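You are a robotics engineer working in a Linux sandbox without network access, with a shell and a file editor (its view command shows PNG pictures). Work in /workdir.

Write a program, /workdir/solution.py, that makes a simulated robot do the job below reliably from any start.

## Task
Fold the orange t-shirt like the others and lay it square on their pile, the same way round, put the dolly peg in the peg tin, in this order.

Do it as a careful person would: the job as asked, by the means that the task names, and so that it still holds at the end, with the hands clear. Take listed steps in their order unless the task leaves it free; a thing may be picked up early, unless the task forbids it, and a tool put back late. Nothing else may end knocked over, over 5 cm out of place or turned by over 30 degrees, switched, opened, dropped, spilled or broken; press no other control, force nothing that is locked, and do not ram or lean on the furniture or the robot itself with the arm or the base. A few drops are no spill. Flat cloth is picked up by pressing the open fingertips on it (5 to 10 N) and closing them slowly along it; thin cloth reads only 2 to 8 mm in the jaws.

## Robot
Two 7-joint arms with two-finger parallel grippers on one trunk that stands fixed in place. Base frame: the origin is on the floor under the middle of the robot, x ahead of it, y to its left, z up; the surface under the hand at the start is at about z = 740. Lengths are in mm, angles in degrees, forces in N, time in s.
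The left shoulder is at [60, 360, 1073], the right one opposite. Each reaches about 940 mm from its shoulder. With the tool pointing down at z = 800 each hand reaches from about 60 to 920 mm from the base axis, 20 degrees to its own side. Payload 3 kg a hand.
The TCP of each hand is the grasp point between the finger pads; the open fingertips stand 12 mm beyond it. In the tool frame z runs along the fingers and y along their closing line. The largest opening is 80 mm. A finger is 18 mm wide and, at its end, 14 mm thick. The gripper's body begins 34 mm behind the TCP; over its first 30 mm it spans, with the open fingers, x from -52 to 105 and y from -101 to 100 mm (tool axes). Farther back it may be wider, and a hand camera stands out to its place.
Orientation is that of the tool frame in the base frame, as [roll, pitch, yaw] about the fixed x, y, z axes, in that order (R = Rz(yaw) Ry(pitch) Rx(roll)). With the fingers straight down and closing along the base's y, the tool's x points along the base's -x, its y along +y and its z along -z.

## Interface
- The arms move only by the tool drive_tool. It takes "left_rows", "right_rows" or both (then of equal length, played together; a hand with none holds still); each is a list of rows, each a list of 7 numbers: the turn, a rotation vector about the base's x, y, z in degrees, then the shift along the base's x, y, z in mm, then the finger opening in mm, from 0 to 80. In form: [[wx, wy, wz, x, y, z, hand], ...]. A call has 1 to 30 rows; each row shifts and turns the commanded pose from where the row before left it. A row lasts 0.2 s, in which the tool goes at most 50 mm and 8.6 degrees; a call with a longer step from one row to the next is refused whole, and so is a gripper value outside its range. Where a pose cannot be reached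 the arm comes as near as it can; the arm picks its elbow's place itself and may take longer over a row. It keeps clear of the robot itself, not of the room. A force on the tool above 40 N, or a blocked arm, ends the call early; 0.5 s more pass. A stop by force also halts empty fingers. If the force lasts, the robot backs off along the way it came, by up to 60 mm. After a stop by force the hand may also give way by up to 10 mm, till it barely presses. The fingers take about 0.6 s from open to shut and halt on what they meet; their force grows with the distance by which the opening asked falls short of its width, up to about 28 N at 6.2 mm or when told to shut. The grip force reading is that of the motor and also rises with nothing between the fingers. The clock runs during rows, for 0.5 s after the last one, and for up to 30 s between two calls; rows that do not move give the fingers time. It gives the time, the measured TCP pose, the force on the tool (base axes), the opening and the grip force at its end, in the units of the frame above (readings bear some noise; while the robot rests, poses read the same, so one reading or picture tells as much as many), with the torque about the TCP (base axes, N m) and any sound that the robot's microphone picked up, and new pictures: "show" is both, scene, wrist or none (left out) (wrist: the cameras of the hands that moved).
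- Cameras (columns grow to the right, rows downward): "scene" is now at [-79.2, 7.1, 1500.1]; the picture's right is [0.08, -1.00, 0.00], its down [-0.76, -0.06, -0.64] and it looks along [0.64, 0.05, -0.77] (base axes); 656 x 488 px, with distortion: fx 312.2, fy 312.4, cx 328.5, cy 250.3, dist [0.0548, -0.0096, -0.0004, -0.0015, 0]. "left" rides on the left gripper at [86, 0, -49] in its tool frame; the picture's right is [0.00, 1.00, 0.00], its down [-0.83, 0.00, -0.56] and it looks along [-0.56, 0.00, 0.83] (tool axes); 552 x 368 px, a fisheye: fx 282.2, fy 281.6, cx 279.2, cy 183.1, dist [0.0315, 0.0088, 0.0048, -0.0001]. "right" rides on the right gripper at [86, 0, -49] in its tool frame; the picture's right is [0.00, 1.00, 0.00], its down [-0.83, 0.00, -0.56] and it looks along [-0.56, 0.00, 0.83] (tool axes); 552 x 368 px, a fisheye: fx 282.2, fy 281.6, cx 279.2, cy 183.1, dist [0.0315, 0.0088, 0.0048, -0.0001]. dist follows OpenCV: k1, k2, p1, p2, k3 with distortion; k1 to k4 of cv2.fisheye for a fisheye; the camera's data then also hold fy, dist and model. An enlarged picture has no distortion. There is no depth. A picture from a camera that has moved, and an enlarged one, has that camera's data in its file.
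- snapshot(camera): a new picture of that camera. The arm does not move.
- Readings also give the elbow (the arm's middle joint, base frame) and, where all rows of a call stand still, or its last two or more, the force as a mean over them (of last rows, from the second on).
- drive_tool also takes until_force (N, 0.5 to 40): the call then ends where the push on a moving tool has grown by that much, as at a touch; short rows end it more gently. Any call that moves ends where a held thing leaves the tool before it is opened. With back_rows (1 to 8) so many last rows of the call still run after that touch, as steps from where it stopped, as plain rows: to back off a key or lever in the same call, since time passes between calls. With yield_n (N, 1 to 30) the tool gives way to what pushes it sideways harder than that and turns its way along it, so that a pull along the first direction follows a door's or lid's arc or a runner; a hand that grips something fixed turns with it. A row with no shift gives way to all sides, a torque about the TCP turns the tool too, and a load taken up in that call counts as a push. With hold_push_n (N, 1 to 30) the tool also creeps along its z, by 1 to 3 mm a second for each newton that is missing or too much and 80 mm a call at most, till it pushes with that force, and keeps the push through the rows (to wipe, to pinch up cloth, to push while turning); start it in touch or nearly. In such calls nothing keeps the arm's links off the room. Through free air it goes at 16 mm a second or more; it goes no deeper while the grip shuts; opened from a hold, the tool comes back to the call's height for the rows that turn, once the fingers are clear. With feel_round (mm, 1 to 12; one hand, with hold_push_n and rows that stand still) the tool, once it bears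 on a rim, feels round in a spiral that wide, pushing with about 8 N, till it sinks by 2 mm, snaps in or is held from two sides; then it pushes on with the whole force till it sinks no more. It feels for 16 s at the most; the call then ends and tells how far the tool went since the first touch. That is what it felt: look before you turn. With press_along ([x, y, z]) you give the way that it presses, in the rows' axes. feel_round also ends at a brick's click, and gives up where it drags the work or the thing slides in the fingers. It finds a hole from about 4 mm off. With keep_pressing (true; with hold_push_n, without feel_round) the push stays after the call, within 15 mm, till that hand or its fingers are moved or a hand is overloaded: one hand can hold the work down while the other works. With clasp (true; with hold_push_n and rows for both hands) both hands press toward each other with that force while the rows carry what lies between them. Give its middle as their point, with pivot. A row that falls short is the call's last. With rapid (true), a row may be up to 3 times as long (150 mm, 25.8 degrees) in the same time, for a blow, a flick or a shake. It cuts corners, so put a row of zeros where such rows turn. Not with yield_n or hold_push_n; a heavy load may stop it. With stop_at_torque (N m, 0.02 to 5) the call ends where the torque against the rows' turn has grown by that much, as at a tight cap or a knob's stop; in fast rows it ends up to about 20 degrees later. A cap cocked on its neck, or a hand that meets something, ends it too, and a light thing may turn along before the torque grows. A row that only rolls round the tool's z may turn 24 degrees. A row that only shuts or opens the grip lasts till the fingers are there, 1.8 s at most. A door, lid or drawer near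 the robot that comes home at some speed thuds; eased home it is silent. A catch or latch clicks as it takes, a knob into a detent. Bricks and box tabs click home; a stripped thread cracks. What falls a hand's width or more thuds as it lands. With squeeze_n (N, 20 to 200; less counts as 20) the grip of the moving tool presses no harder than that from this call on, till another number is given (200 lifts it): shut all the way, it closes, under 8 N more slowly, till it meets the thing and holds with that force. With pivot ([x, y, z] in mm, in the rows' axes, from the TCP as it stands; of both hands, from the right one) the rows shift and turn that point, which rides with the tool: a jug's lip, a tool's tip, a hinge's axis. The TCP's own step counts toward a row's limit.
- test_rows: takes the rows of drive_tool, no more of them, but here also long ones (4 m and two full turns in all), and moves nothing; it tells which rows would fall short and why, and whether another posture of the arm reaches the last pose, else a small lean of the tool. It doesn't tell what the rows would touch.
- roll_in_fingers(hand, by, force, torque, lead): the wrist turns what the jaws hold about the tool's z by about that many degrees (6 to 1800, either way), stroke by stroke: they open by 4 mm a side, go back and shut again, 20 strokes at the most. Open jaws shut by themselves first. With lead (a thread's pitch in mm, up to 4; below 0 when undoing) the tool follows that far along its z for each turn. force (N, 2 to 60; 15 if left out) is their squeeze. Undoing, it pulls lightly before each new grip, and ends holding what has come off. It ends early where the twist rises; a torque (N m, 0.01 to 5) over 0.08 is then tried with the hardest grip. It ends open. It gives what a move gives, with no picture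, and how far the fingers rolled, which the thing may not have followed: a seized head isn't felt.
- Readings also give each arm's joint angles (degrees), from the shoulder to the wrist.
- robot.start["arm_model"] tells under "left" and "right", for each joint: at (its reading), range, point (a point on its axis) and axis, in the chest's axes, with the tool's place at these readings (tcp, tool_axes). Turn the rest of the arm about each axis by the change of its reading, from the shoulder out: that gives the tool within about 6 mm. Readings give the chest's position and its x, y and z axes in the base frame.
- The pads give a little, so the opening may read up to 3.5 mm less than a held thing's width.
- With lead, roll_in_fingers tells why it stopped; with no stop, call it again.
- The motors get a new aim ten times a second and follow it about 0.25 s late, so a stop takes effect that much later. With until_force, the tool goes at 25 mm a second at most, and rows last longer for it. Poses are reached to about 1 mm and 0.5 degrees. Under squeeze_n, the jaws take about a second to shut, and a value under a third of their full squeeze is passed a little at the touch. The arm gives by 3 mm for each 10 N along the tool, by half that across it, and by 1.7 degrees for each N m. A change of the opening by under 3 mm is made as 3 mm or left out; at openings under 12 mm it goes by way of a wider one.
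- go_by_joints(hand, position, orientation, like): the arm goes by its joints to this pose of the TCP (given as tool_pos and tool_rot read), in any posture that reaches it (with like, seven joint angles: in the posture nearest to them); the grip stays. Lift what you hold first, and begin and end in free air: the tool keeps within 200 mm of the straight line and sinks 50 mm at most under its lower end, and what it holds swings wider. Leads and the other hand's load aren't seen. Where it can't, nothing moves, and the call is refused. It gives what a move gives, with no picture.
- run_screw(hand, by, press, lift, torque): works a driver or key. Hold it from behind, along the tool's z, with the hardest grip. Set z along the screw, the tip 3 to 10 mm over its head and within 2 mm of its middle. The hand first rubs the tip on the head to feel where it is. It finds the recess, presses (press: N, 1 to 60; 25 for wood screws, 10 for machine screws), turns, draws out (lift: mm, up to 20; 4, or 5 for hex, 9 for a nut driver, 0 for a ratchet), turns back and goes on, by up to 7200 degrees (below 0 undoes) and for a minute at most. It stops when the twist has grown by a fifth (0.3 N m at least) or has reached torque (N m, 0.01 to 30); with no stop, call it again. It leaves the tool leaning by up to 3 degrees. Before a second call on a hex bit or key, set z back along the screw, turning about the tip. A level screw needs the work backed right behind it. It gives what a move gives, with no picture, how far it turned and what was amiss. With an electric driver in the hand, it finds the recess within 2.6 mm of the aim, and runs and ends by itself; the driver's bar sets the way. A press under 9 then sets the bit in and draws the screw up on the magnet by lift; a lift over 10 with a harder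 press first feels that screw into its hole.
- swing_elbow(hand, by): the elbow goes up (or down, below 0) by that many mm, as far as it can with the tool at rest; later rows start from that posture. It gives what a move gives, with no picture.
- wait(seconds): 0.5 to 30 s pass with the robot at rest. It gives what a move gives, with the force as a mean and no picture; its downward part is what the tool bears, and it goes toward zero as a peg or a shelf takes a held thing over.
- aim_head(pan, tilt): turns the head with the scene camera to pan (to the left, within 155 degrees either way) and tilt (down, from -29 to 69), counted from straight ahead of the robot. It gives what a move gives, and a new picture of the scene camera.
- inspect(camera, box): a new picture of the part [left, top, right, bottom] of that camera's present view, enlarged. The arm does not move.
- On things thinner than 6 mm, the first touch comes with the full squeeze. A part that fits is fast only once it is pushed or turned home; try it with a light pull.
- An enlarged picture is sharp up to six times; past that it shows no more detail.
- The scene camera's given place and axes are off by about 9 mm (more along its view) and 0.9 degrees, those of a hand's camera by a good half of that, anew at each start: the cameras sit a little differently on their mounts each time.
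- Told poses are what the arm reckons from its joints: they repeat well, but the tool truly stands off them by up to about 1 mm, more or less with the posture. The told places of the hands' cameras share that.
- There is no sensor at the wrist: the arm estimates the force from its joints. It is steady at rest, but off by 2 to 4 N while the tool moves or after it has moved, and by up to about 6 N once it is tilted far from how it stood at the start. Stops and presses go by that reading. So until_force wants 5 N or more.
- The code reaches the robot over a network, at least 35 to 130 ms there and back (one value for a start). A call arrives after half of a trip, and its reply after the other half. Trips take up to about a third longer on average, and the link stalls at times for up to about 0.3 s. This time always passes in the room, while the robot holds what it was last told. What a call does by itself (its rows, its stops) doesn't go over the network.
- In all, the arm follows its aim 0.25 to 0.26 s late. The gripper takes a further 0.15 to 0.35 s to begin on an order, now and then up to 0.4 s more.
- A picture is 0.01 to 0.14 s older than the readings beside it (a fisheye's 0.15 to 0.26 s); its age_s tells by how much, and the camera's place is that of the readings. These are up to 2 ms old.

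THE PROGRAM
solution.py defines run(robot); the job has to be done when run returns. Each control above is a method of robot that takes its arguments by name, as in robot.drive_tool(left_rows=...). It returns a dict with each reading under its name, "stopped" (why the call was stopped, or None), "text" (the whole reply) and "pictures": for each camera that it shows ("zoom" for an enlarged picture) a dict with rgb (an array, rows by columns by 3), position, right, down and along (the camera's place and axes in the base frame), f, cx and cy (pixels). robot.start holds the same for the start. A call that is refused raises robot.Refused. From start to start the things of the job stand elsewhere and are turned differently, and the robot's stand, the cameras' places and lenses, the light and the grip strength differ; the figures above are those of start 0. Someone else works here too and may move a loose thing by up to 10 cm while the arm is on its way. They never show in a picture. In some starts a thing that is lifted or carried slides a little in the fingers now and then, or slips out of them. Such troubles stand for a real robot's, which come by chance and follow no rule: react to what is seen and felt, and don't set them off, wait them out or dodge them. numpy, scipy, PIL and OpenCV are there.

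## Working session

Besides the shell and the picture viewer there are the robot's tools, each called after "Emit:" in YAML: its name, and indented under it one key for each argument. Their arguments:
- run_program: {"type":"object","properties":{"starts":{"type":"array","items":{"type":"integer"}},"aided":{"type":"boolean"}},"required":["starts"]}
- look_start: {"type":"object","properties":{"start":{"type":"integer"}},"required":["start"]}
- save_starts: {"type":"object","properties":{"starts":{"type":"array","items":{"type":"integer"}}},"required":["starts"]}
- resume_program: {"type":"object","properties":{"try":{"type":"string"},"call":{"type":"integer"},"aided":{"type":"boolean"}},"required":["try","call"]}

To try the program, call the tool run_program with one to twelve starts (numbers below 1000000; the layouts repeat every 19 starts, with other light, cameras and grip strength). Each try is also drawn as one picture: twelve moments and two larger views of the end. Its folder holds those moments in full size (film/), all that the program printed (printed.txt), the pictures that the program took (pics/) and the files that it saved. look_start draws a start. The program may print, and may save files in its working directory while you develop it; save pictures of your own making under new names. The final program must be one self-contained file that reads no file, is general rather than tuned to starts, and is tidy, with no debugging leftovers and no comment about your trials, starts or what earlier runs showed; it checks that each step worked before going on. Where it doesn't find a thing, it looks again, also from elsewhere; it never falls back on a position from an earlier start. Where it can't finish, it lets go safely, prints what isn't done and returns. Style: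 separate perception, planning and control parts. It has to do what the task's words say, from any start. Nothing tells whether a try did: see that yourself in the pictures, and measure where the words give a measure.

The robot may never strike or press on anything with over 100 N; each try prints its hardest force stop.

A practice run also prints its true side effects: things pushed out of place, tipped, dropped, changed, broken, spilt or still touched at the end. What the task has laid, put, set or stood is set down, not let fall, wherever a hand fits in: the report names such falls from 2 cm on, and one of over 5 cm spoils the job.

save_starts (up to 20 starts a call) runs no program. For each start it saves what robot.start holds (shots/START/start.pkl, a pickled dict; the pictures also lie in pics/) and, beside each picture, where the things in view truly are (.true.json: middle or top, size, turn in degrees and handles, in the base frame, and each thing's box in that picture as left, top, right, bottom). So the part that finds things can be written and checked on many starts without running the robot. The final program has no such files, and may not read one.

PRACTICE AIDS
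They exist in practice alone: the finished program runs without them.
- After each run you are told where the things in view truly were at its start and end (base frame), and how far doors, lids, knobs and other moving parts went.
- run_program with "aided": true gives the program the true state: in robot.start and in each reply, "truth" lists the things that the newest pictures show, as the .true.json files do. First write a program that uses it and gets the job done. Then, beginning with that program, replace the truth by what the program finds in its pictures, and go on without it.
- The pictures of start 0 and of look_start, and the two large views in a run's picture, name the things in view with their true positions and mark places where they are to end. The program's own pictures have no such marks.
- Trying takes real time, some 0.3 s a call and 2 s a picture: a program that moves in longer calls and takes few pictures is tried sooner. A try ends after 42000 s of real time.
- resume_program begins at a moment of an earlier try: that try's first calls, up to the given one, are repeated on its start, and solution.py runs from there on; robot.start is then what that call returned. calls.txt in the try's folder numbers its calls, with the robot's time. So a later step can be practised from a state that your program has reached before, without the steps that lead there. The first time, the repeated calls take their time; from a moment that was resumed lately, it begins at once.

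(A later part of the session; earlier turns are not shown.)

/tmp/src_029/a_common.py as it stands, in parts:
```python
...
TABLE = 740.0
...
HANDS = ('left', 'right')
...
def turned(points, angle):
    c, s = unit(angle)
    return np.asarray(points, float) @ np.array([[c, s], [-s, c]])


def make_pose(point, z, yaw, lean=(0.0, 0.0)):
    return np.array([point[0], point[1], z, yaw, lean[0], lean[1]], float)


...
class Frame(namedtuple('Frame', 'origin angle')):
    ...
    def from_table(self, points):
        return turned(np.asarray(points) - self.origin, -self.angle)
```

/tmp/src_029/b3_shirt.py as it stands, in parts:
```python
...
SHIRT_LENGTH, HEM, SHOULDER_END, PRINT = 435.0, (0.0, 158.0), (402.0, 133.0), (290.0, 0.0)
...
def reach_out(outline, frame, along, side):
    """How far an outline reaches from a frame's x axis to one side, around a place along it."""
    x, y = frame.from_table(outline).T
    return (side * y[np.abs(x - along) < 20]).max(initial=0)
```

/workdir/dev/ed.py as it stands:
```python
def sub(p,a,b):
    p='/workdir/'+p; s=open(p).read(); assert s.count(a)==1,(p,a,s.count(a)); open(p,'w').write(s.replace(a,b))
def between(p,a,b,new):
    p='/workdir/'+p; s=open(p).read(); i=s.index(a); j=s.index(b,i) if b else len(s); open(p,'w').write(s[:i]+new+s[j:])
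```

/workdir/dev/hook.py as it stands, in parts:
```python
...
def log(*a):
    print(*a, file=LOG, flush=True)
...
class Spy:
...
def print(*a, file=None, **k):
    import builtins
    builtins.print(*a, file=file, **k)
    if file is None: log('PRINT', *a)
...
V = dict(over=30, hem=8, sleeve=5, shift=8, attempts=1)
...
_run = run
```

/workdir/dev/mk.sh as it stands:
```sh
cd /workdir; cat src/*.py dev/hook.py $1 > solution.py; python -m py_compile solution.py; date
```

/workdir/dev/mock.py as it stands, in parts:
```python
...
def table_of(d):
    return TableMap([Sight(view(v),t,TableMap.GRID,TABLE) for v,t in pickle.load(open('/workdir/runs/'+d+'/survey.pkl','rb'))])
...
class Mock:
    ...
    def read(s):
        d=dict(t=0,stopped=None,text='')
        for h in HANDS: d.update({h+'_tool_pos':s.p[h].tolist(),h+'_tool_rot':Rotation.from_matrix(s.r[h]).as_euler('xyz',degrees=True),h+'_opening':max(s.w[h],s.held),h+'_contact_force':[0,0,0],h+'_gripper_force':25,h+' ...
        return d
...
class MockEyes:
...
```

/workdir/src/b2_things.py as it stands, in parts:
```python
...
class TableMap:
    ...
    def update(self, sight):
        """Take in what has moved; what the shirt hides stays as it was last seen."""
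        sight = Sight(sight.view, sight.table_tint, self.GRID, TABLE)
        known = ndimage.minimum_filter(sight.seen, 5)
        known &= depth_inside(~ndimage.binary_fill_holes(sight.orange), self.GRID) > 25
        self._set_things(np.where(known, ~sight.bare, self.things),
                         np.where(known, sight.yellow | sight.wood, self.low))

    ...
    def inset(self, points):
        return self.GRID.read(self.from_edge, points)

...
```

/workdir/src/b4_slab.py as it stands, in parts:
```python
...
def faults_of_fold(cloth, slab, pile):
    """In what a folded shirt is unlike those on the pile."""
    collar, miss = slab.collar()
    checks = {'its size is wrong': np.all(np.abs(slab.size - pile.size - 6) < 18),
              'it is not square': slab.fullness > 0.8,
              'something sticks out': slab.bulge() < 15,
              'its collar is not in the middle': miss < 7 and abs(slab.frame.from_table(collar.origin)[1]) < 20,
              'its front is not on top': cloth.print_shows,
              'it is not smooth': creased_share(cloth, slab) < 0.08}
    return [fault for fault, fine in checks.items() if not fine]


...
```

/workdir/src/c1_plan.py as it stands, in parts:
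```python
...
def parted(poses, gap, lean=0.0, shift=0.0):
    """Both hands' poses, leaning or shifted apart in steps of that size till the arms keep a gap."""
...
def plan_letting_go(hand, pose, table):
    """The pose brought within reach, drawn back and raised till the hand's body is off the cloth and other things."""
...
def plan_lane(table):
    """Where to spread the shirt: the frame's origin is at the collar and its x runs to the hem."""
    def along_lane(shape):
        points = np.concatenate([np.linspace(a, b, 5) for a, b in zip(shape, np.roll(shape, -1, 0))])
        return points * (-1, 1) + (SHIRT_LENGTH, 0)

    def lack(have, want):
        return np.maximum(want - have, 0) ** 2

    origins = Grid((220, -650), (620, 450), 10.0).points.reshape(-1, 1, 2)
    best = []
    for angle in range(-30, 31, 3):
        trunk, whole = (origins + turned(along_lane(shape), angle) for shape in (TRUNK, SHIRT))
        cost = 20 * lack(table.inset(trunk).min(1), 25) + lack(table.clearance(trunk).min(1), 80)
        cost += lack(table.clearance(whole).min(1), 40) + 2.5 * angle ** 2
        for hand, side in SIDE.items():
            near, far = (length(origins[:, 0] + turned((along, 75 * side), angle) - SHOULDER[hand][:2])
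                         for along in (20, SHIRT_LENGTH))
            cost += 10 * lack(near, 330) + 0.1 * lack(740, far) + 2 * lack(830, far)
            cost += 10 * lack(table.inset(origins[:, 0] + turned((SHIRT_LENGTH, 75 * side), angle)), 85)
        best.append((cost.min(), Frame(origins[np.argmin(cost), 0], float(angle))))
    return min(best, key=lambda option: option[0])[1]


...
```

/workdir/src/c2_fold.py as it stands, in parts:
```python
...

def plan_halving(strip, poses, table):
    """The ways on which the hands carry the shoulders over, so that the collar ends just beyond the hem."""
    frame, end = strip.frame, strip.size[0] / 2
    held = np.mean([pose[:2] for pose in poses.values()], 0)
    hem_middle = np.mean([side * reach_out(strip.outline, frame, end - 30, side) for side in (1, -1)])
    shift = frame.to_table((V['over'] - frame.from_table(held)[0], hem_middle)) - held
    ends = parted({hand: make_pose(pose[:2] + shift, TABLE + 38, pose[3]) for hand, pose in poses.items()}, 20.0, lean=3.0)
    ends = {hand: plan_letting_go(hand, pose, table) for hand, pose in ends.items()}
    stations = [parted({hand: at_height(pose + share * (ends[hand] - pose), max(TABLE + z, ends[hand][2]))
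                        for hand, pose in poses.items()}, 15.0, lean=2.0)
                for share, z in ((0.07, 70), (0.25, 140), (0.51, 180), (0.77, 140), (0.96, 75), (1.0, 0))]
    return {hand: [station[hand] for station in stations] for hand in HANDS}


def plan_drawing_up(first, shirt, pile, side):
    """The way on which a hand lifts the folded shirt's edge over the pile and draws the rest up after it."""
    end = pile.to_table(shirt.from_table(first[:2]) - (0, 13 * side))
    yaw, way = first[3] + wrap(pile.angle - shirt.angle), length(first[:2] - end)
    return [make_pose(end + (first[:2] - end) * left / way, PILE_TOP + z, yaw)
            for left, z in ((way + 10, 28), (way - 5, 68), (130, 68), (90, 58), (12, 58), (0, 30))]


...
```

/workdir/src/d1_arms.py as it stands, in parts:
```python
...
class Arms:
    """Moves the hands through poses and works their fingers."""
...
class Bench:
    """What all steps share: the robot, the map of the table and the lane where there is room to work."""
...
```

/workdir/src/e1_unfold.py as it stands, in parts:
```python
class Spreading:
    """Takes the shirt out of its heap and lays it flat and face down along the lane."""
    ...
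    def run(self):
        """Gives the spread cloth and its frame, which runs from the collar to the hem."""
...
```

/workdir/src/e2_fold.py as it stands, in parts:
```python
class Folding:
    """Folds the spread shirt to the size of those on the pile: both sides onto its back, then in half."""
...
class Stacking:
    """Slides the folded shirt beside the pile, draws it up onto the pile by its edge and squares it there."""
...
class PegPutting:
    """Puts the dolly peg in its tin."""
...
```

```bash
cd /workdir && grep -c MOUNTS runs/028_start{16,3}/log.txt; grep -m2 LANE runs/028_start{16,3}/log.txt; sed -i 's/creased_share(cloth, slab) < 0.08/creased_share(cloth, slab) < 0.05/' src/b4_slab.py; cat > /tmp/q.py <<'E'
exec(open('/workdir/dev/mock.py').read())
import builtins
V['lax']=True
for s,first,fold,stack,peg in ((200,6,(7,8,9,10),(11,12,13,14,14,14,14),(15,16,17,18,19,19,19)),(195,6,(7,8,9,10),(),()),(199,6,(7,8,9,10),(),()),(206,7,(8,9,10,11),(12,13,14,14,14,18,18,18,18),(19,20,21,21,21))):
    d=f'029_start{s}'; b=Bench.__new__(Bench); b.arms=Arms(Mock()); b.table=table_of(d); b.lane=plan_lane(b.table)
    b.eyes=MockEyes(d,(1,first)+fold+stack); b.eyes.glance=b.eyes.look
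    K=Stacking(b); t=time.time()
    try:
        f=Folding(b,K.pile).run(*Spreading(b).run()); builtins.print(s,f,time.time()-t)
        b.arms.robot.held=7
        if stack: K.run(f)
    except Setback as e: builtins.print(e)
    b.eyes.ns=list(peg); b.arms.robot.held=15
    if peg: PegPutting(b).run()
E
python /tmp/q.py; grep "halve\|pinch_both.pinch.pinch\|SIDES" /tmp/mock/log.txt | grep -v release | cut -c1-170
```

```text
runs/028_start16/log.txt:2
runs/028_start3/log.txt:2
runs/028_start16/log.txt:  LANE [290, -300] 12.0
runs/028_start16/log.txt:  LANE [290, -320] 15.0
runs/028_start3/log.txt:  LANE [350, -370] 24.0
runs/028_start3/log.txt:  LANE [350, -390] 24.0
200 Frame(origin=array([788.4,  -2.4]), angle=np.float64(8.325145266918883)) 2.2739710807800293
the shirt does not lie square on the pile
195 Frame(origin=array([692.2, -82.6]), angle=np.float64(22.15171629333272)) 2.296766996383667
199 Frame(origin=array([654.7,  72.5]), angle=np.float64(-1.4398291579542148)) 2.2511870861053467
206 Frame(origin=array([ 652.6, -166.1]), angle=np.float64(28.46693480043889)) 2.401233196258545
the shirt does not lie square on the pile
  SIDES [419, -48] 5.7 [[153, 190, 148, 152, 156], [192, 237, 156, 156, 153]] ([404, 156], [407, 29])
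  SIDES [424, -41] 5.1 [[147, 185, 154, 102, 95], [197, 241, 159, 157, 153]] ([124, 185], [113, 3])
  SIDES [425, -45] 5.6 [[84, 91, 99, 101, 94], [197, 239, 158, 156, 153]] None
  SIDES [425, -45] 7.1 [[82, 87, 94, 94, 84], [205, 242, 163, 164, 162]] ([388, -158], [406, -29])
  SIDES [429, -51] 9.0 [[81, 88, 94, 94, 84], [173, 226, 171, 108, 102]] ([128, -226], [106, 44])
  SIDES [432, -54] 9.8 [[82, 89, 95, 94, 83], [83, 97, 106, 108, 104]] None
t=0/4 pinch_both.pinch.pinch l[455, 14, 761, -82, -4, -1] f[0, 0, 0] w2.4 g25 r[464, -111, 761, 98, -3, -7] f[0, 0, 0] w2.4 g25 
t=0/4 halve.carry l[855, 73, 787, -82, -18, 15] f[0, 0, 0] w2.4 g25 r[864, -52, 802, 98, -24, -18] f[0, 0, 0] w2.4 g25 
  SIDES [338, -208] 18.9 [[161, 210, 191, 143, 138], [178, 216, 178, 152, 154]] ([420, 134], [413, 29])
  SIDES [343, -204] 18.9 [[151, 201, 180, 111, 93], [183, 218, 149, 153, 154]] ([117, 201], [123, -20])
  SIDES [343, -211] 19.8 [[82, 88, 87, 87, 85], [179, 214, 147, 152, 154]] None
  SIDES [343, -211] 19.9 [[82, 88, 86, 87, 84], [180, 214, 147, 153, 154]] ([376, -153], [413, -29])
  SIDES [357, -220] 23.5 [[83, 89, 88, 88, 85], [155, 205, 174, 108, 96]] ([107, -205], [96, 20])
  SIDES [357, -220] 23.7 [[82, 89, 88, 87, 84], [87, 91, 96, 99, 99]] None
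t=0/10 pinch_both.pinch.pinch l[362, -151, 761, -68, -8, 10] f[0, 0, 0] w2.4 g25 r[406, -272, 761, 112, -4, -2] f[0, 0, 0] w2.4 g25 
t=0/10 halve.carry l[736, 3, 778, -68, -4, 11] f[0, 0, 0] w2.4 g25 r[740, -119, 778, 112, 4, -11] f[0, 0, 0] w2.4 g25 
  SIDES [293, 87] -4.0 [[182, 191, 187, 155, 159], [189, 243, 155, 154, 154]] ([404, 159], [400, 28])
  SIDES [293, 89] -3.8 [[159, 186, 172, 106, 93], [190, 244, 155, 155, 154]] ([106, 186], [108, 0])
  SIDES [293, 87] -3.5 [[80, 84, 92, 98, 94], [189, 242, 154, 154, 154]] None
  SIDES [293, 87] -1.8 [[78, 80, 85, 88, 83], [198, 245, 161, 164, 165]] ([389, -165], [407, -28])
  SIDES [294, 81] -0.7 [[82, 84, 88, 88, 82], [163, 228, 177, 103, 98]] ([129, -228], [97, 51])
  SIDES [296, 83] -1.0 [[79, 82, 88, 87, 82], [80, 89, 93, 95, 97]] None
t=0/14 pinch_both.pinch.pinch l[324, 142, 761, -91, -4, 0] f[0, 0, 0] w2.4 g25 r[315, 24, 761, 89, -4, 0] f[0, 0, 0] w2.4 g25 
t=0/14 halve.carry l[736, 125, 778, -91, 1, 15] f[0, 0, 0] w2.4 g25 r[727, 7, 778, 89, -1, -15] f[0, 0, 0] w2.4 g25 
  SIDES [325, -338] 25.0 [[168, 237, 195, 157, 157], [179, 227, 152, 155, 153]] ([411, 157], [403, 29])
  SIDES [325, -333] 24.8 [[154, 226, 185, 107, 95], [180, 229, 154, 155, 153]] ([131, 224], [107, -45])
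  SIDES [325, -333] 24.7 [[91, 97, 102, 105, 96], [179, 229, 153, 155, 153]] None
  SIDES [325, -333] 26.9 [[88, 91, 94, 94, 83], [191, 234, 162, 168, 168]] ([386, -167], [411, -29])
  SIDES [330, -333] 27.8 [[86, 89, 92, 92, 83], [167, 217, 183, 104, 98]] ([131, -213], [110, 34])
  SIDES [332, -337] 28.5 [[87, 92, 94, 93, 83], [98, 98, 98, 96, 98]] None
t=0/18 pinch_both.pinch.pinch l[332, -262, 761, -62, -9, 9] f[0, 0, 0] w2.4 g25 r[396, -389, 761, 118, 2, -12] f[0, 0, 0] w2.4 g25 
t=0/18 halve.carry l[681, -79, 778, -62, -4, 8] f[0, 0, 0] w2.4 g25 r[745, -206, 778, 118, 4, -8] f[0, 0, 0] w2.4 g25 
```

```bash
cd /workdir && cat > /tmp/e.py <<'E'
exec(open('/workdir/dev/ed.py').read())
sub('src/c1_plan.py',"""            cost += 10 * lack(table.inset(origins[:, 0] + turned((SHIRT_LENGTH, 75 * side), angle)), 85)
""","")
between('src/c2_fold.py',"def plan_halving(","def plan_drawing_up(",'''def plan_halving(strip, poses, table, pull=60.0):
    """The hands' ways: they pull the shirt toward its collar, then carry the shoulders over to just beyond the hem."""
    frame, end = strip.frame, strip.size[0] / 2
    along, aside = frame.from_table(np.mean([pose[:2] for pose in poses.values()], 0))
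    hem_middle = np.mean([side * reach_out(strip.outline, frame, end - 30, side) for side in (1, -1)])
    ways = {hand: [] for hand in HANDS}
    for share, z in ((0, 45), (0.07, 85), (0.25, 140), (0.51, 180), (0.77, 140), (0.96, 75), (1, 38)):
        shift = turned(share * np.array([V['over'] - 2 * along, hem_middle - aside]) - (pull, 0), frame.angle)
        level = {hand: make_pose(pose[:2] + shift, TABLE + z, pose[3]) for hand, pose in poses.items()}
        for hand, pose in parted(level, 18.0, lean=3.0).items():
            ways[hand].append(plan_letting_go(hand, pose, table))
    return ways


''')
E
python /tmp/e.py; python /tmp/q.py;  grep "halve" /tmp/mock/log.txt | grep -v release | cut -c1-170
cat > dev/t7.py <<'E'
def run(robot):
    k = int(abs(robot.start['pictures']['scene']['position'][0]) * 10 + abs(robot.start['pictures']['scene']['position'][1]) * 10) % 3
    V.update(lax=True, **[dict(hem=6, sleeve=4, shift=0), dict(hem=9, sleeve=6, shift=15), dict(hem=6, sleeve=2, shift=25)][k]); log('VARIANT', V)
    _run(Spy(robot))
E
sh dev/mk.sh dev/t7.py
```

```text
200 Frame(origin=array([788.4,  -2.4]), angle=np.float64(8.325145266918883)) 2.3940813541412354
the shirt does not lie square on the pile
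195 Frame(origin=array([692.2, -82.6]), angle=np.float64(22.15171629333272)) 2.5474557876586914
199 Frame(origin=array([654.7,  72.5]), angle=np.float64(-1.4398291579542148)) 2.393220901489258
206 Frame(origin=array([ 652.6, -166.1]), angle=np.float64(28.46693480043889)) 2.5277483463287354
the shirt does not lie square on the pile
t=0/4 halve.carry l[796, 64, 778, -82, -1, 15] f[0, 0, 0] w2.4 g25 r[805, -61, 778, 98, -1, -16] f[0, 0, 0] w2.4 g25 
t=0/11 halve.carry l[680, -20, 778, -68, -3, 8] f[0, 0, 0] w2.4 g25 r[724, -141, 778, 112, 3, -8] f[0, 0, 0] w2.4 g25 
t=0/15 halve.carry l[676, 127, 778, -91, 1, 15] f[0, 0, 0] w2.4 g25 r[667, 9, 778, 89, -1, -15] f[0, 0, 0] w2.4 g25 
t=0/19 halve.carry l[628, -107, 778, -62, -4, 8] f[0, 0, 0] w2.4 g25 r[692, -234, 778, 118, 4, -8] f[0, 0, 0] w2.4 g25 
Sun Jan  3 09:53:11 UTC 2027
```

Emit:
run_program:
  starts: [191,192,194,195,197,201,202,205]
  aided: true

```text
start 191: the program ran to its end; ended at 405 s after 206 calls; force stops 0; side effects: none; picture: runs/030_start191/film.png
truly, at the start (base frame, mm): orange t-shirt middle [449.0, 224.0, 770.0], its own corners (two of the hem, then the upper outer ends) [[419.0, 236.0, 746.0], [412.0, 211.0, 746.0], [474.0, 137.0, 745.0], [348.0, 285.0, 745.0]], the middle of its top edge [458.0, 272.0, 745.0], 24% lying open; dolly peg middle [697.0, 242.0, 748.0], turned 25.0 degrees; peg tin top [655.0, -455.0, 744.0], turned -111.0 degrees; shallow laundry basket middle [438.0, 210.0, 765.0], turned -81.0 degrees; blue two-by-two brick middle [433.0, 451.0, 752.0], turned 87.0 degrees; yellow two-by-two brick middle [316.0, 419.0, 752.0], turned 94.0 degrees; clear blue two-by-two brick middle [436.0, 514.0, 752.0], turned -94.0 degrees; blue two-by-four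 brick middle [314.0, 496.0, 752.0], turned -91.0 degrees; red two-by-four brick middle [496.0, 554.0, 752.0], turned 91.0 degrees; black two-by-two brick middle [432.0, 573.0, 752.0], turned 94.0 degrees; yellow two-by-two brick middle [376.0, 571.0, 752.0], turned -92.0 degrees; yellow two-by-two brick middle [314.0, 570.0, 752.0], turned 86.0 degrees
truly, at the end (base frame, mm): orange t-shirt middle [381.0, -505.0, 797.0], its own corners (two of the hem, then the upper outer ends) [[474.0, -463.0, 794.0], [475.0, -545.0, 789.0], [384.0, -567.0, 797.0], [338.0, -498.0, 788.0]], the middle of its top edge [494.0, -491.0, 785.0], 25% lying open; dolly peg middle [655.0, -455.0, 752.0], turned 69.0 degrees; peg tin top [655.0, -455.0, 744.0], turned -111.0 degrees; yellow two-by-two brick middle [314.0, 570.0, 752.0], turned 86.0 degrees; folded green t-shirt middle [399.0, -509.0, 771.0], turned -92.0 degrees; yellow two-by-two brick middle [376.0, 571.0, 752.0], turned -92.0 degrees; blue two-by-four brick middle [314.0, 496.0, 752.0], turned -91.0 degrees; black two-by-two brick middle [432.0, 573.0, 752.0], turned 94.0 degrees; folded red t-shirt middle [409.0, -507.0, 750.0], turned -95.0 degrees; clear blue two-by-two brick middle [436.0, 514.0, 752.0], turned -94.0 degrees; grey base plate middle [401.0, 727.0, 745.0], turned 90.0 degrees; yellow two-by-two brick middle [316.0, 419.0, 752.0], turned 94.0 degrees; blue two-by-two brick middle [433.0, 451.0, 752.0], turned 87.0 degrees; red two-by-four brick middle [496.0, 554.0, 752.0], turned 91.0 degrees

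start 192: the program ran to its end; ended at 923 s after 384 calls; force stops 0; side effects: none; picture: runs/030_start192/film.png
truly, at the start (base frame, mm): orange t-shirt middle [596.0, 415.0, 770.0], its own corners (two of the hem, then the upper outer ends) [[568.0, 432.0, 746.0], [556.0, 409.0, 746.0], [604.0, 325.0, 745.0], [508.0, 494.0, 745.0]], the middle of its top edge [614.0, 460.0, 745.0], 25% lying open; dolly peg middle [740.0, 235.0, 748.0], turned -168.0 degrees; peg tin top [815.0, -405.0, 744.0], turned -77.0 degrees; shallow laundry basket middle [582.0, 403.0, 765.0], turned -93.0 degrees; yellow two-by-two brick middle [466.0, 570.0, 752.0], turned 94.0 degrees; blue two-by-two brick middle [583.0, 601.0, 752.0], turned 87.0 degrees; blue two-by-four brick middle [464.0, 646.0, 752.0], turned -91.0 degrees; clear blue two-by-two brick middle [586.0, 664.0, 752.0], turned -94.0 degrees; folded green t-shirt middle [545.0, -406.0, 771.0], turned -93.0 degrees; yellow two-by-two brick middle [526.0, 721.0, 752.0], turned -92.0 degrees; yellow two-by-two brick middle [464.0, 721.0, 752.0], turned 86.0 degrees; folded red t-shirt middle [555.0, -405.0, 750.0], turned -95.0 degrees; black two-by-two brick middle [582.0, 723.0, 752.0], turned 94.0 degrees; red two-by-four brick middle [645.0, 704.0, 752.0], turned 91.0 degrees
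truly, at the end (base frame, mm): orange t-shirt middle [527.0, -408.0, 797.0], its own corners (two of the hem, then the upper outer ends) [[611.0, -410.0, 789.0], [608.0, -415.0, 793.0], [499.0, -396.0, 787.0], [564.0, -403.0, 796.0]], the middle of its top edge [641.0, -419.0, 783.0], 24% lying open; dolly peg middle [814.0, -404.0, 752.0], turned -77.0 degrees; peg tin top [815.0, -405.0, 744.0], turned -77.0 degrees; yellow two-by-two brick middle [466.0, 570.0, 752.0], turned 94.0 degrees; blue two-by-four brick middle [464.0, 646.0, 752.0], turned -91.0 degrees; yellow two-by-two brick middle [464.0, 721.0, 752.0], turned 86.0 degrees; yellow two-by-two brick middle [526.0, 721.0, 752.0], turned -92.0 degrees; blue two-by-two brick middle [583.0, 601.0, 752.0], turned 87.0 degrees; folded green t-shirt middle [545.0, -406.0, 771.0], turned -93.0 degrees; clear blue two-by-two brick middle [586.0, 664.0, 752.0], turned -94.0 degrees; black two-by-two brick middle [582.0, 723.0, 752.0], turned 94.0 degrees; folded red t-shirt middle [555.0, -405.0, 750.0], turned -95.0 degrees
Setback: stopped in row 4 (left hand): the held thing left the tool; the commanded pose is now the measured one

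start 194: the program ran to its end; ended at 723 s after 290 calls; force stops 0; side effects: none; picture: runs/030_start194/film.png
truly, at the start (base frame, mm): orange t-shirt middle [424.0, 53.0, 770.0], its own corners (two of the hem, then the upper outer ends) [[396.0, 70.0, 746.0], [385.0, 47.0, 746.0], [434.0, -36.0, 745.0], [335.0, 131.0, 745.0]], the middle of its top edge [441.0, 99.0, 745.0], 25% lying open; dolly peg middle [650.0, -79.0, 748.0], turned -1.0 degrees; peg tin top [698.0, -648.0, 744.0], turned -93.0 degrees; shallow laundry basket middle [411.0, 41.0, 765.0], turned -91.0 degrees; blue two-by-two brick middle [433.0, 251.0, 752.0], turned 87.0 degrees; clear blue two-by-two brick middle [436.0, 314.0, 752.0], turned -94.0 degrees; yellow two-by-two brick middle [316.0, 220.0, 752.0], turned 94.0 degrees; red two-by-four brick middle [495.0, 354.0, 752.0], turned 91.0 degrees; folded green t-shirt middle [401.0, -739.0, 771.0], turned -87.0 degrees; folded red t-shirt middle [412.0, -734.0, 750.0], turned -89.0 degrees; blue two-by-four brick middle [314.0, 296.0, 752.0], turned -91.0 degrees; black two-by-two brick middle [432.0, 373.0, 752.0], turned 94.0 degrees
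truly, at the end (base frame, mm): orange t-shirt middle [569.0, -461.0, 761.0], its own corners (two of the hem, then the upper outer ends) [[500.0, -344.0, 745.0], [507.0, -360.0, 741.0], [645.0, -597.0, 748.0], [495.0, -493.0, 758.0]], the middle of its top edge [611.0, -362.0, 764.0], 26% lying open; dolly peg middle [698.0, -643.0, 752.0], turned 87.0 degrees; peg tin top [698.0, -648.0, 744.0], turned -93.0 degrees; folded green t-shirt middle [401.0, -739.0, 771.0], turned -87.0 degrees; grey base plate middle [401.0, 527.0, 745.0], turned 90.0 degrees; folded red t-shirt middle [412.0, -734.0, 750.0], turned -89.0 degrees; yellow two-by-two brick middle [314.0, 370.0, 752.0], turned 86.0 degrees; yellow two-by-two brick middle [376.0, 371.0, 752.0], turned -92.0 degrees; black two-by-two brick middle [432.0, 373.0, 752.0], turned 94.0 degrees; blue two-by-four brick middle [314.0, 296.0, 752.0], turned -91.0 degrees; red two-by-four brick middle [495.0, 354.0, 752.0], turned 91.0 degrees; clear blue two-by-two brick middle [436.0, 314.0, 752.0], turned -94.0 degrees
Setback: a hand does not get to its place
Setback: no tip of the shirt could be pinched
Setback: no tip of the shirt could be pinched
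Setback: no tip of the shirt could be pinched
Setback: no tip of the shirt could be pinched
Setback: no tip of the shirt could be pinched
Setback: no tip of the shirt could be pinched
Setback: the shirt does not come to lie flat
Not done: the orange shirt does not lie neatly folded on the pile

start 195: the program ran to its end; ended at 414 s after 195 calls; force stops 0; side effects: none; picture: runs/030_start195/film.png
truly, at the start (base frame, mm): orange t-shirt middle [421.0, 205.0, 770.0], its own corners (two of the hem, then the upper outer ends) [[396.0, 225.0, 746.0], [382.0, 203.0, 746.0], [420.0, 115.0, 745.0], [343.0, 293.0, 745.0]], the middle of its top edge [444.0, 248.0, 745.0], 24% lying open; dolly peg middle [602.0, 137.0, 748.0], turned -119.0 degrees; peg tin top [629.0, -454.0, 744.0], turned -100.0 degrees; shallow laundry basket middle [407.0, 194.0, 765.0], turned -99.0 degrees; blue two-by-two brick middle [433.0, 451.0, 752.0], turned 87.0 degrees; clear blue two-by-two brick middle [436.0, 514.0, 752.0], turned -94.0 degrees; red two-by-four brick middle [496.0, 554.0, 752.0], turned 91.0 degrees; yellow two-by-two brick middle [316.0, 419.0, 752.0], turned 94.0 degrees; peg tin middle [629.0, -454.0, 755.0], turned -100.0 degrees; black two-by-two brick middle [432.0, 573.0, 752.0], turned 94.0 degrees; blue two-by-four brick middle [314.0, 496.0, 752.0], turned -91.0 degrees
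truly, at the end (base frame, mm): orange t-shirt middle [380.0, -572.0, 797.0], its own corners (two of the hem, then the upper outer ends) [[465.0, -582.0, 788.0], [470.0, -639.0, 791.0], [339.0, -585.0, 787.0], [358.0, -583.0, 801.0]], the middle of its top edge [494.0, -577.0, 783.0], 24% lying open; dolly peg middle [630.0, -454.0, 752.0], turned -101.0 degrees; peg tin top [629.0, -454.0, 744.0], turned -100.0 degrees; folded green t-shirt middle [399.0, -564.0, 771.0], turned -92.0 degrees; yellow two-by-two brick middle [314.0, 570.0, 752.0], turned 86.0 degrees; yellow two-by-two brick middle [376.0, 571.0, 752.0], turned -92.0 degrees; blue two-by-four brick middle [314.0, 496.0, 752.0], turned -91.0 degrees; folded red t-shirt middle [409.0, -562.0, 750.0], turned -95.0 degrees; black two-by-two brick middle [432.0, 573.0, 752.0], turned 94.0 degrees; clear blue two-by-two brick middle [436.0, 514.0, 752.0], turned -94.0 degrees; grey base plate middle [401.0, 727.0, 745.0], turned 90.0 degrees; yellow two-by-two brick middle [316.0, 419.0, 752.0], turned 94.0 degrees; blue two-by-two brick middle [433.0, 451.0, 752.0], turned 87.0 degrees; red two-by-four brick middle [496.0, 554.0, 752.0], turned 91.0 degrees

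start 197: the program ran to its end; ended at 369 s after 181 calls; force stops 0; side effects: none; picture: runs/030_start197/film.png
truly, at the start (base frame, mm): orange t-shirt middle [542.0, 218.0, 770.0], its own corners (two of the hem, then the upper outer ends) [[512.0, 230.0, 746.0], [504.0, 205.0, 746.0], [566.0, 131.0, 745.0], [441.0, 280.0, 745.0]], the middle of its top edge [551.0, 265.0, 745.0], 25% lying open; dolly peg middle [803.0, 256.0, 748.0], turned -41.0 degrees; peg tin top [763.0, -512.0, 744.0], turned -63.0 degrees; shallow laundry basket middle [531.0, 204.0, 765.0], turned -82.0 degrees; yellow two-by-two brick middle [416.0, 420.0, 752.0], turned 94.0 degrees; blue two-by-two brick middle [533.0, 451.0, 752.0], turned 87.0 degrees; blue two-by-four brick middle [414.0, 496.0, 752.0], turned -91.0 degrees; clear blue two-by-two brick middle [536.0, 514.0, 752.0], turned -94.0 degrees; yellow two-by-two brick middle [476.0, 571.0, 752.0], turned -92.0 degrees; yellow two-by-two brick middle [414.0, 571.0, 752.0], turned 86.0 degrees; black two-by-two brick middle [532.0, 573.0, 752.0], turned 94.0 degrees; red two-by-four brick middle [595.0, 554.0, 752.0], turned 91.0 degrees; folded green t-shirt middle [496.0, -548.0, 771.0], turned -85.0 degrees; folded red t-shirt middle [508.0, -541.0, 750.0], turned -88.0 degrees
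truly, at the end (base frame, mm): orange t-shirt middle [482.0, -546.0, 797.0], its own corners (two of the hem, then the upper outer ends) [[541.0, -528.0, 790.0], [553.0, -556.0, 792.0], [501.0, -623.0, 798.0], [464.0, -513.0, 798.0]], the middle of its top edge [599.0, -525.0, 783.0], 25% lying open; dolly peg middle [763.0, -510.0, 752.0], turned -62.0 degrees; peg tin top [763.0, -512.0, 744.0], turned -63.0 degrees; yellow two-by-two brick middle [414.0, 571.0, 752.0], turned 86.0 degrees; blue two-by-four brick middle [414.0, 496.0, 752.0], turned -91.0 degrees; folded green t-shirt middle [499.0, -563.0, 771.0], turned -81.0 degrees; yellow two-by-two brick middle [476.0, 571.0, 752.0], turned -92.0 degrees; folded red t-shirt middle [508.0, -543.0, 750.0], turned -87.0 degrees; yellow two-by-two brick middle [416.0, 420.0, 752.0], turned 94.0 degrees; black two-by-two brick middle [532.0, 573.0, 752.0], turned 94.0 degrees; grey base plate middle [501.0, 727.0, 745.0], turned 90.0 degrees; clear blue two-by-two brick middle [536.0, 514.0, 752.0], turned -94.0 degrees; blue two-by-two brick middle [533.0, 451.0, 752.0], turned 87.0 degrees; red two-by-four brick middle [595.0, 554.0, 752.0], turned 91.0 degrees

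start 201: the program ran to its end; ended at 467 s after 219 calls; force stops 0; side effects: none; picture: runs/030_start201/film.png
truly, at the start (base frame, mm): orange t-shirt middle [556.0, 470.0, 770.0], its own corners (two of the hem, then the upper outer ends) [[532.0, 493.0, 746.0], [516.0, 472.0, 746.0], [545.0, 380.0, 745.0], [486.0, 565.0, 745.0]], the middle of its top edge [582.0, 510.0, 745.0], 25% lying open; dolly peg middle [762.0, 455.0, 748.0], turned -142.0 degrees; peg tin top [744.0, -221.0, 744.0], turned -90.0 degrees; shallow laundry basket middle [540.0, 461.0, 765.0], turned -104.0 degrees; yellow two-by-two brick middle [366.0, 669.0, 752.0], turned 94.0 degrees; blue two-by-two brick middle [483.0, 701.0, 752.0], turned 87.0 degrees; folded green t-shirt middle [448.0, -298.0, 771.0], turned -85.0 degrees; folded red t-shirt middle [460.0, -291.0, 750.0], turned -88.0 degrees; blue two-by-four brick middle [364.0, 746.0, 752.0], turned -91.0 degrees
truly, at the end (base frame, mm): orange t-shirt middle [426.0, -298.0, 797.0], its own corners (two of the hem, then the upper outer ends) [[506.0, -276.0, 791.0], [512.0, -319.0, 794.0], [408.0, -299.0, 790.0], [390.0, -267.0, 794.0]], the middle of its top edge [551.0, -290.0, 783.0], 26% lying open; dolly peg middle [744.0, -222.0, 752.0], turned -90.0 degrees; peg tin top [744.0, -221.0, 744.0], turned -90.0 degrees; yellow two-by-two brick middle [366.0, 669.0, 752.0], turned 94.0 degrees; blue two-by-four brick middle [364.0, 746.0, 752.0], turned -91.0 degrees; blue two-by-two brick middle [483.0, 701.0, 752.0], turned 87.0 degrees; yellow two-by-two brick middle [364.0, 820.0, 752.0], turned 86.0 degrees; clear blue two-by-two brick middle [486.0, 764.0, 752.0], turned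 -94.0 degrees; yellow two-by-two brick middle [426.0, 821.0, 752.0], turned -92.0 degrees; shallow laundry basket middle [540.0, 461.0, 765.0], turned -104.0 degrees; black two-by-two brick middle [482.0, 823.0, 752.0], turned 94.0 degrees; folded green t-shirt middle [451.0, -313.0, 771.0], turned -80.0 degrees; red two-by-four brick middle [546.0, 804.0, 752.0], turned 91.0 degrees
Setback: the fingers have missed the peg
Setback: stopped in row 3 (left hand): the held thing left the tool; the commanded pose is now the measured one

start 202: the program ran to its end; ended at 399 s after 187 calls; force stops 0; side effects: none; picture: runs/030_start202/film.png
truly, at the start (base frame, mm): orange t-shirt middle [469.0, 449.0, 770.0], its own corners (two of the hem, then the upper outer ends) [[437.0, 456.0, 746.0], [434.0, 430.0, 746.0], [508.0, 367.0, 745.0], [359.0, 492.0, 745.0]], the middle of its top edge [470.0, 497.0, 745.0], 25% lying open; dolly peg middle [714.0, 369.0, 748.0], turned -75.0 degrees; peg tin top [672.0, -351.0, 744.0], turned -73.0 degrees; shallow laundry basket middle [460.0, 433.0, 765.0], turned -72.0 degrees; leaflet middle [936.0, -125.0, 873.0], turned 90.0 degrees; blue two-by-two brick middle [433.0, 651.0, 752.0], turned 87.0 degrees; yellow two-by-two brick middle [316.0, 619.0, 752.0], turned 94.0 degrees
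truly, at the end (base frame, mm): orange t-shirt middle [385.0, -363.0, 796.0], its own corners (two of the hem, then the upper outer ends) [[475.0, -349.0, 788.0], [475.0, -382.0, 795.0], [384.0, -360.0, 787.0], [313.0, -324.0, 793.0]], the middle of its top edge [503.0, -334.0, 784.0], 25% lying open; dolly peg middle [674.0, -350.0, 752.0], turned -72.0 degrees; peg tin top [672.0, -351.0, 744.0], turned -73.0 degrees; yellow two-by-two brick middle [316.0, 619.0, 752.0], turned 94.0 degrees; blue two-by-four brick middle [314.0, 696.0, 752.0], turned -91.0 degrees; blue two-by-two brick middle [433.0, 651.0, 752.0], turned 87.0 degrees; yellow two-by-two brick middle [314.0, 770.0, 752.0], turned 86.0 degrees; clear blue two-by-two brick middle [436.0, 714.0, 752.0], turned -94.0 degrees; yellow two-by-two brick middle [376.0, 771.0, 752.0], turned -92.0 degrees; black two-by-two brick middle [432.0, 773.0, 752.0], turned 94.0 degrees; folded green t-shirt middle [407.0, -380.0, 771.0], turned -85.0 degrees; shallow laundry basket middle [460.0, 433.0, 765.0], turned -72.0 degrees; red two-by-four brick middle [496.0, 754.0, 752.0], turned 91.0 degrees; folded red t-shirt middle [415.0, -363.0, 750.0], turned -91.0 degrees

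start 205: the program ran to its end; ended at 409 s after 203 calls; force stops 0; side effects: none; picture: runs/030_start205/film.png
truly, at the start (base frame, mm): orange t-shirt middle [542.0, 176.0, 770.0], its own corners (two of the hem, then the upper outer ends) [[513.0, 192.0, 746.0], [503.0, 169.0, 746.0], [554.0, 87.0, 745.0], [450.0, 251.0, 745.0]], the middle of its top edge [558.0, 222.0, 745.0], 25% lying open; dolly peg middle [736.0, 168.0, 748.0], turned 68.0 degrees; peg tin top [693.0, -548.0, 744.0], turned -60.0 degrees; shallow laundry basket middle [529.0, 164.0, 765.0], turned -89.0 degrees; blue two-by-two brick middle [483.0, 401.0, 752.0], turned 87.0 degrees; yellow two-by-two brick middle [366.0, 369.0, 752.0], turned 94.0 degrees; clear blue two-by-two brick middle [486.0, 464.0, 752.0], turned -94.0 degrees; red two-by-four brick middle [546.0, 504.0, 752.0], turned 91.0 degrees; blue two-by-four brick middle [364.0, 446.0, 752.0], turned -91.0 degrees; black two-by-two brick middle [482.0, 523.0, 752.0], turned 94.0 degrees; peg tin middle [693.0, -548.0, 755.0], turned -60.0 degrees; yellow two-by-two brick middle [426.0, 521.0, 752.0], turned -92.0 degrees; yellow two-by-two brick middle [364.0, 520.0, 752.0], turned 86.0 degrees
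truly, at the end (base frame, mm): orange t-shirt middle [409.0, -612.0, 792.0], its own corners (two of the hem, then the upper outer ends) [[534.0, -573.0, 789.0], [531.0, -608.0, 795.0], [397.0, -587.0, 787.0], [381.0, -563.0, 788.0]], the middle of its top edge [490.0, -600.0, 801.0], 27% lying open; dolly peg middle [693.0, -547.0, 752.0], turned -59.0 degrees; peg tin top [693.0, -548.0, 744.0], turned -60.0 degrees; yellow two-by-two brick middle [364.0, 520.0, 752.0], turned 86.0 degrees; folded green t-shirt middle [442.0, -645.0, 771.0], turned -83.0 degrees; yellow two-by-two brick middle [426.0, 521.0, 752.0], turned -92.0 degrees; folded red t-shirt middle [450.0, -623.0, 750.0], turned -90.0 degrees; blue two-by-four brick middle [364.0, 446.0, 752.0], turned -91.0 degrees; grey base plate middle [451.0, 677.0, 745.0], turned 90.0 degrees; black two-by-two brick middle [482.0, 523.0, 752.0], turned 94.0 degrees; clear blue two-by-two brick middle [486.0, 464.0, 752.0], turned -94.0 degrees; yellow two-by-two brick middle [366.0, 369.0, 752.0], turned 94.0 degrees; red two-by-four brick middle [546.0, 504.0, 752.0], turned 91.0 degrees; blue two-by-two brick middle [483.0, 401.0, 752.0], turned 87.0 degrees
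```

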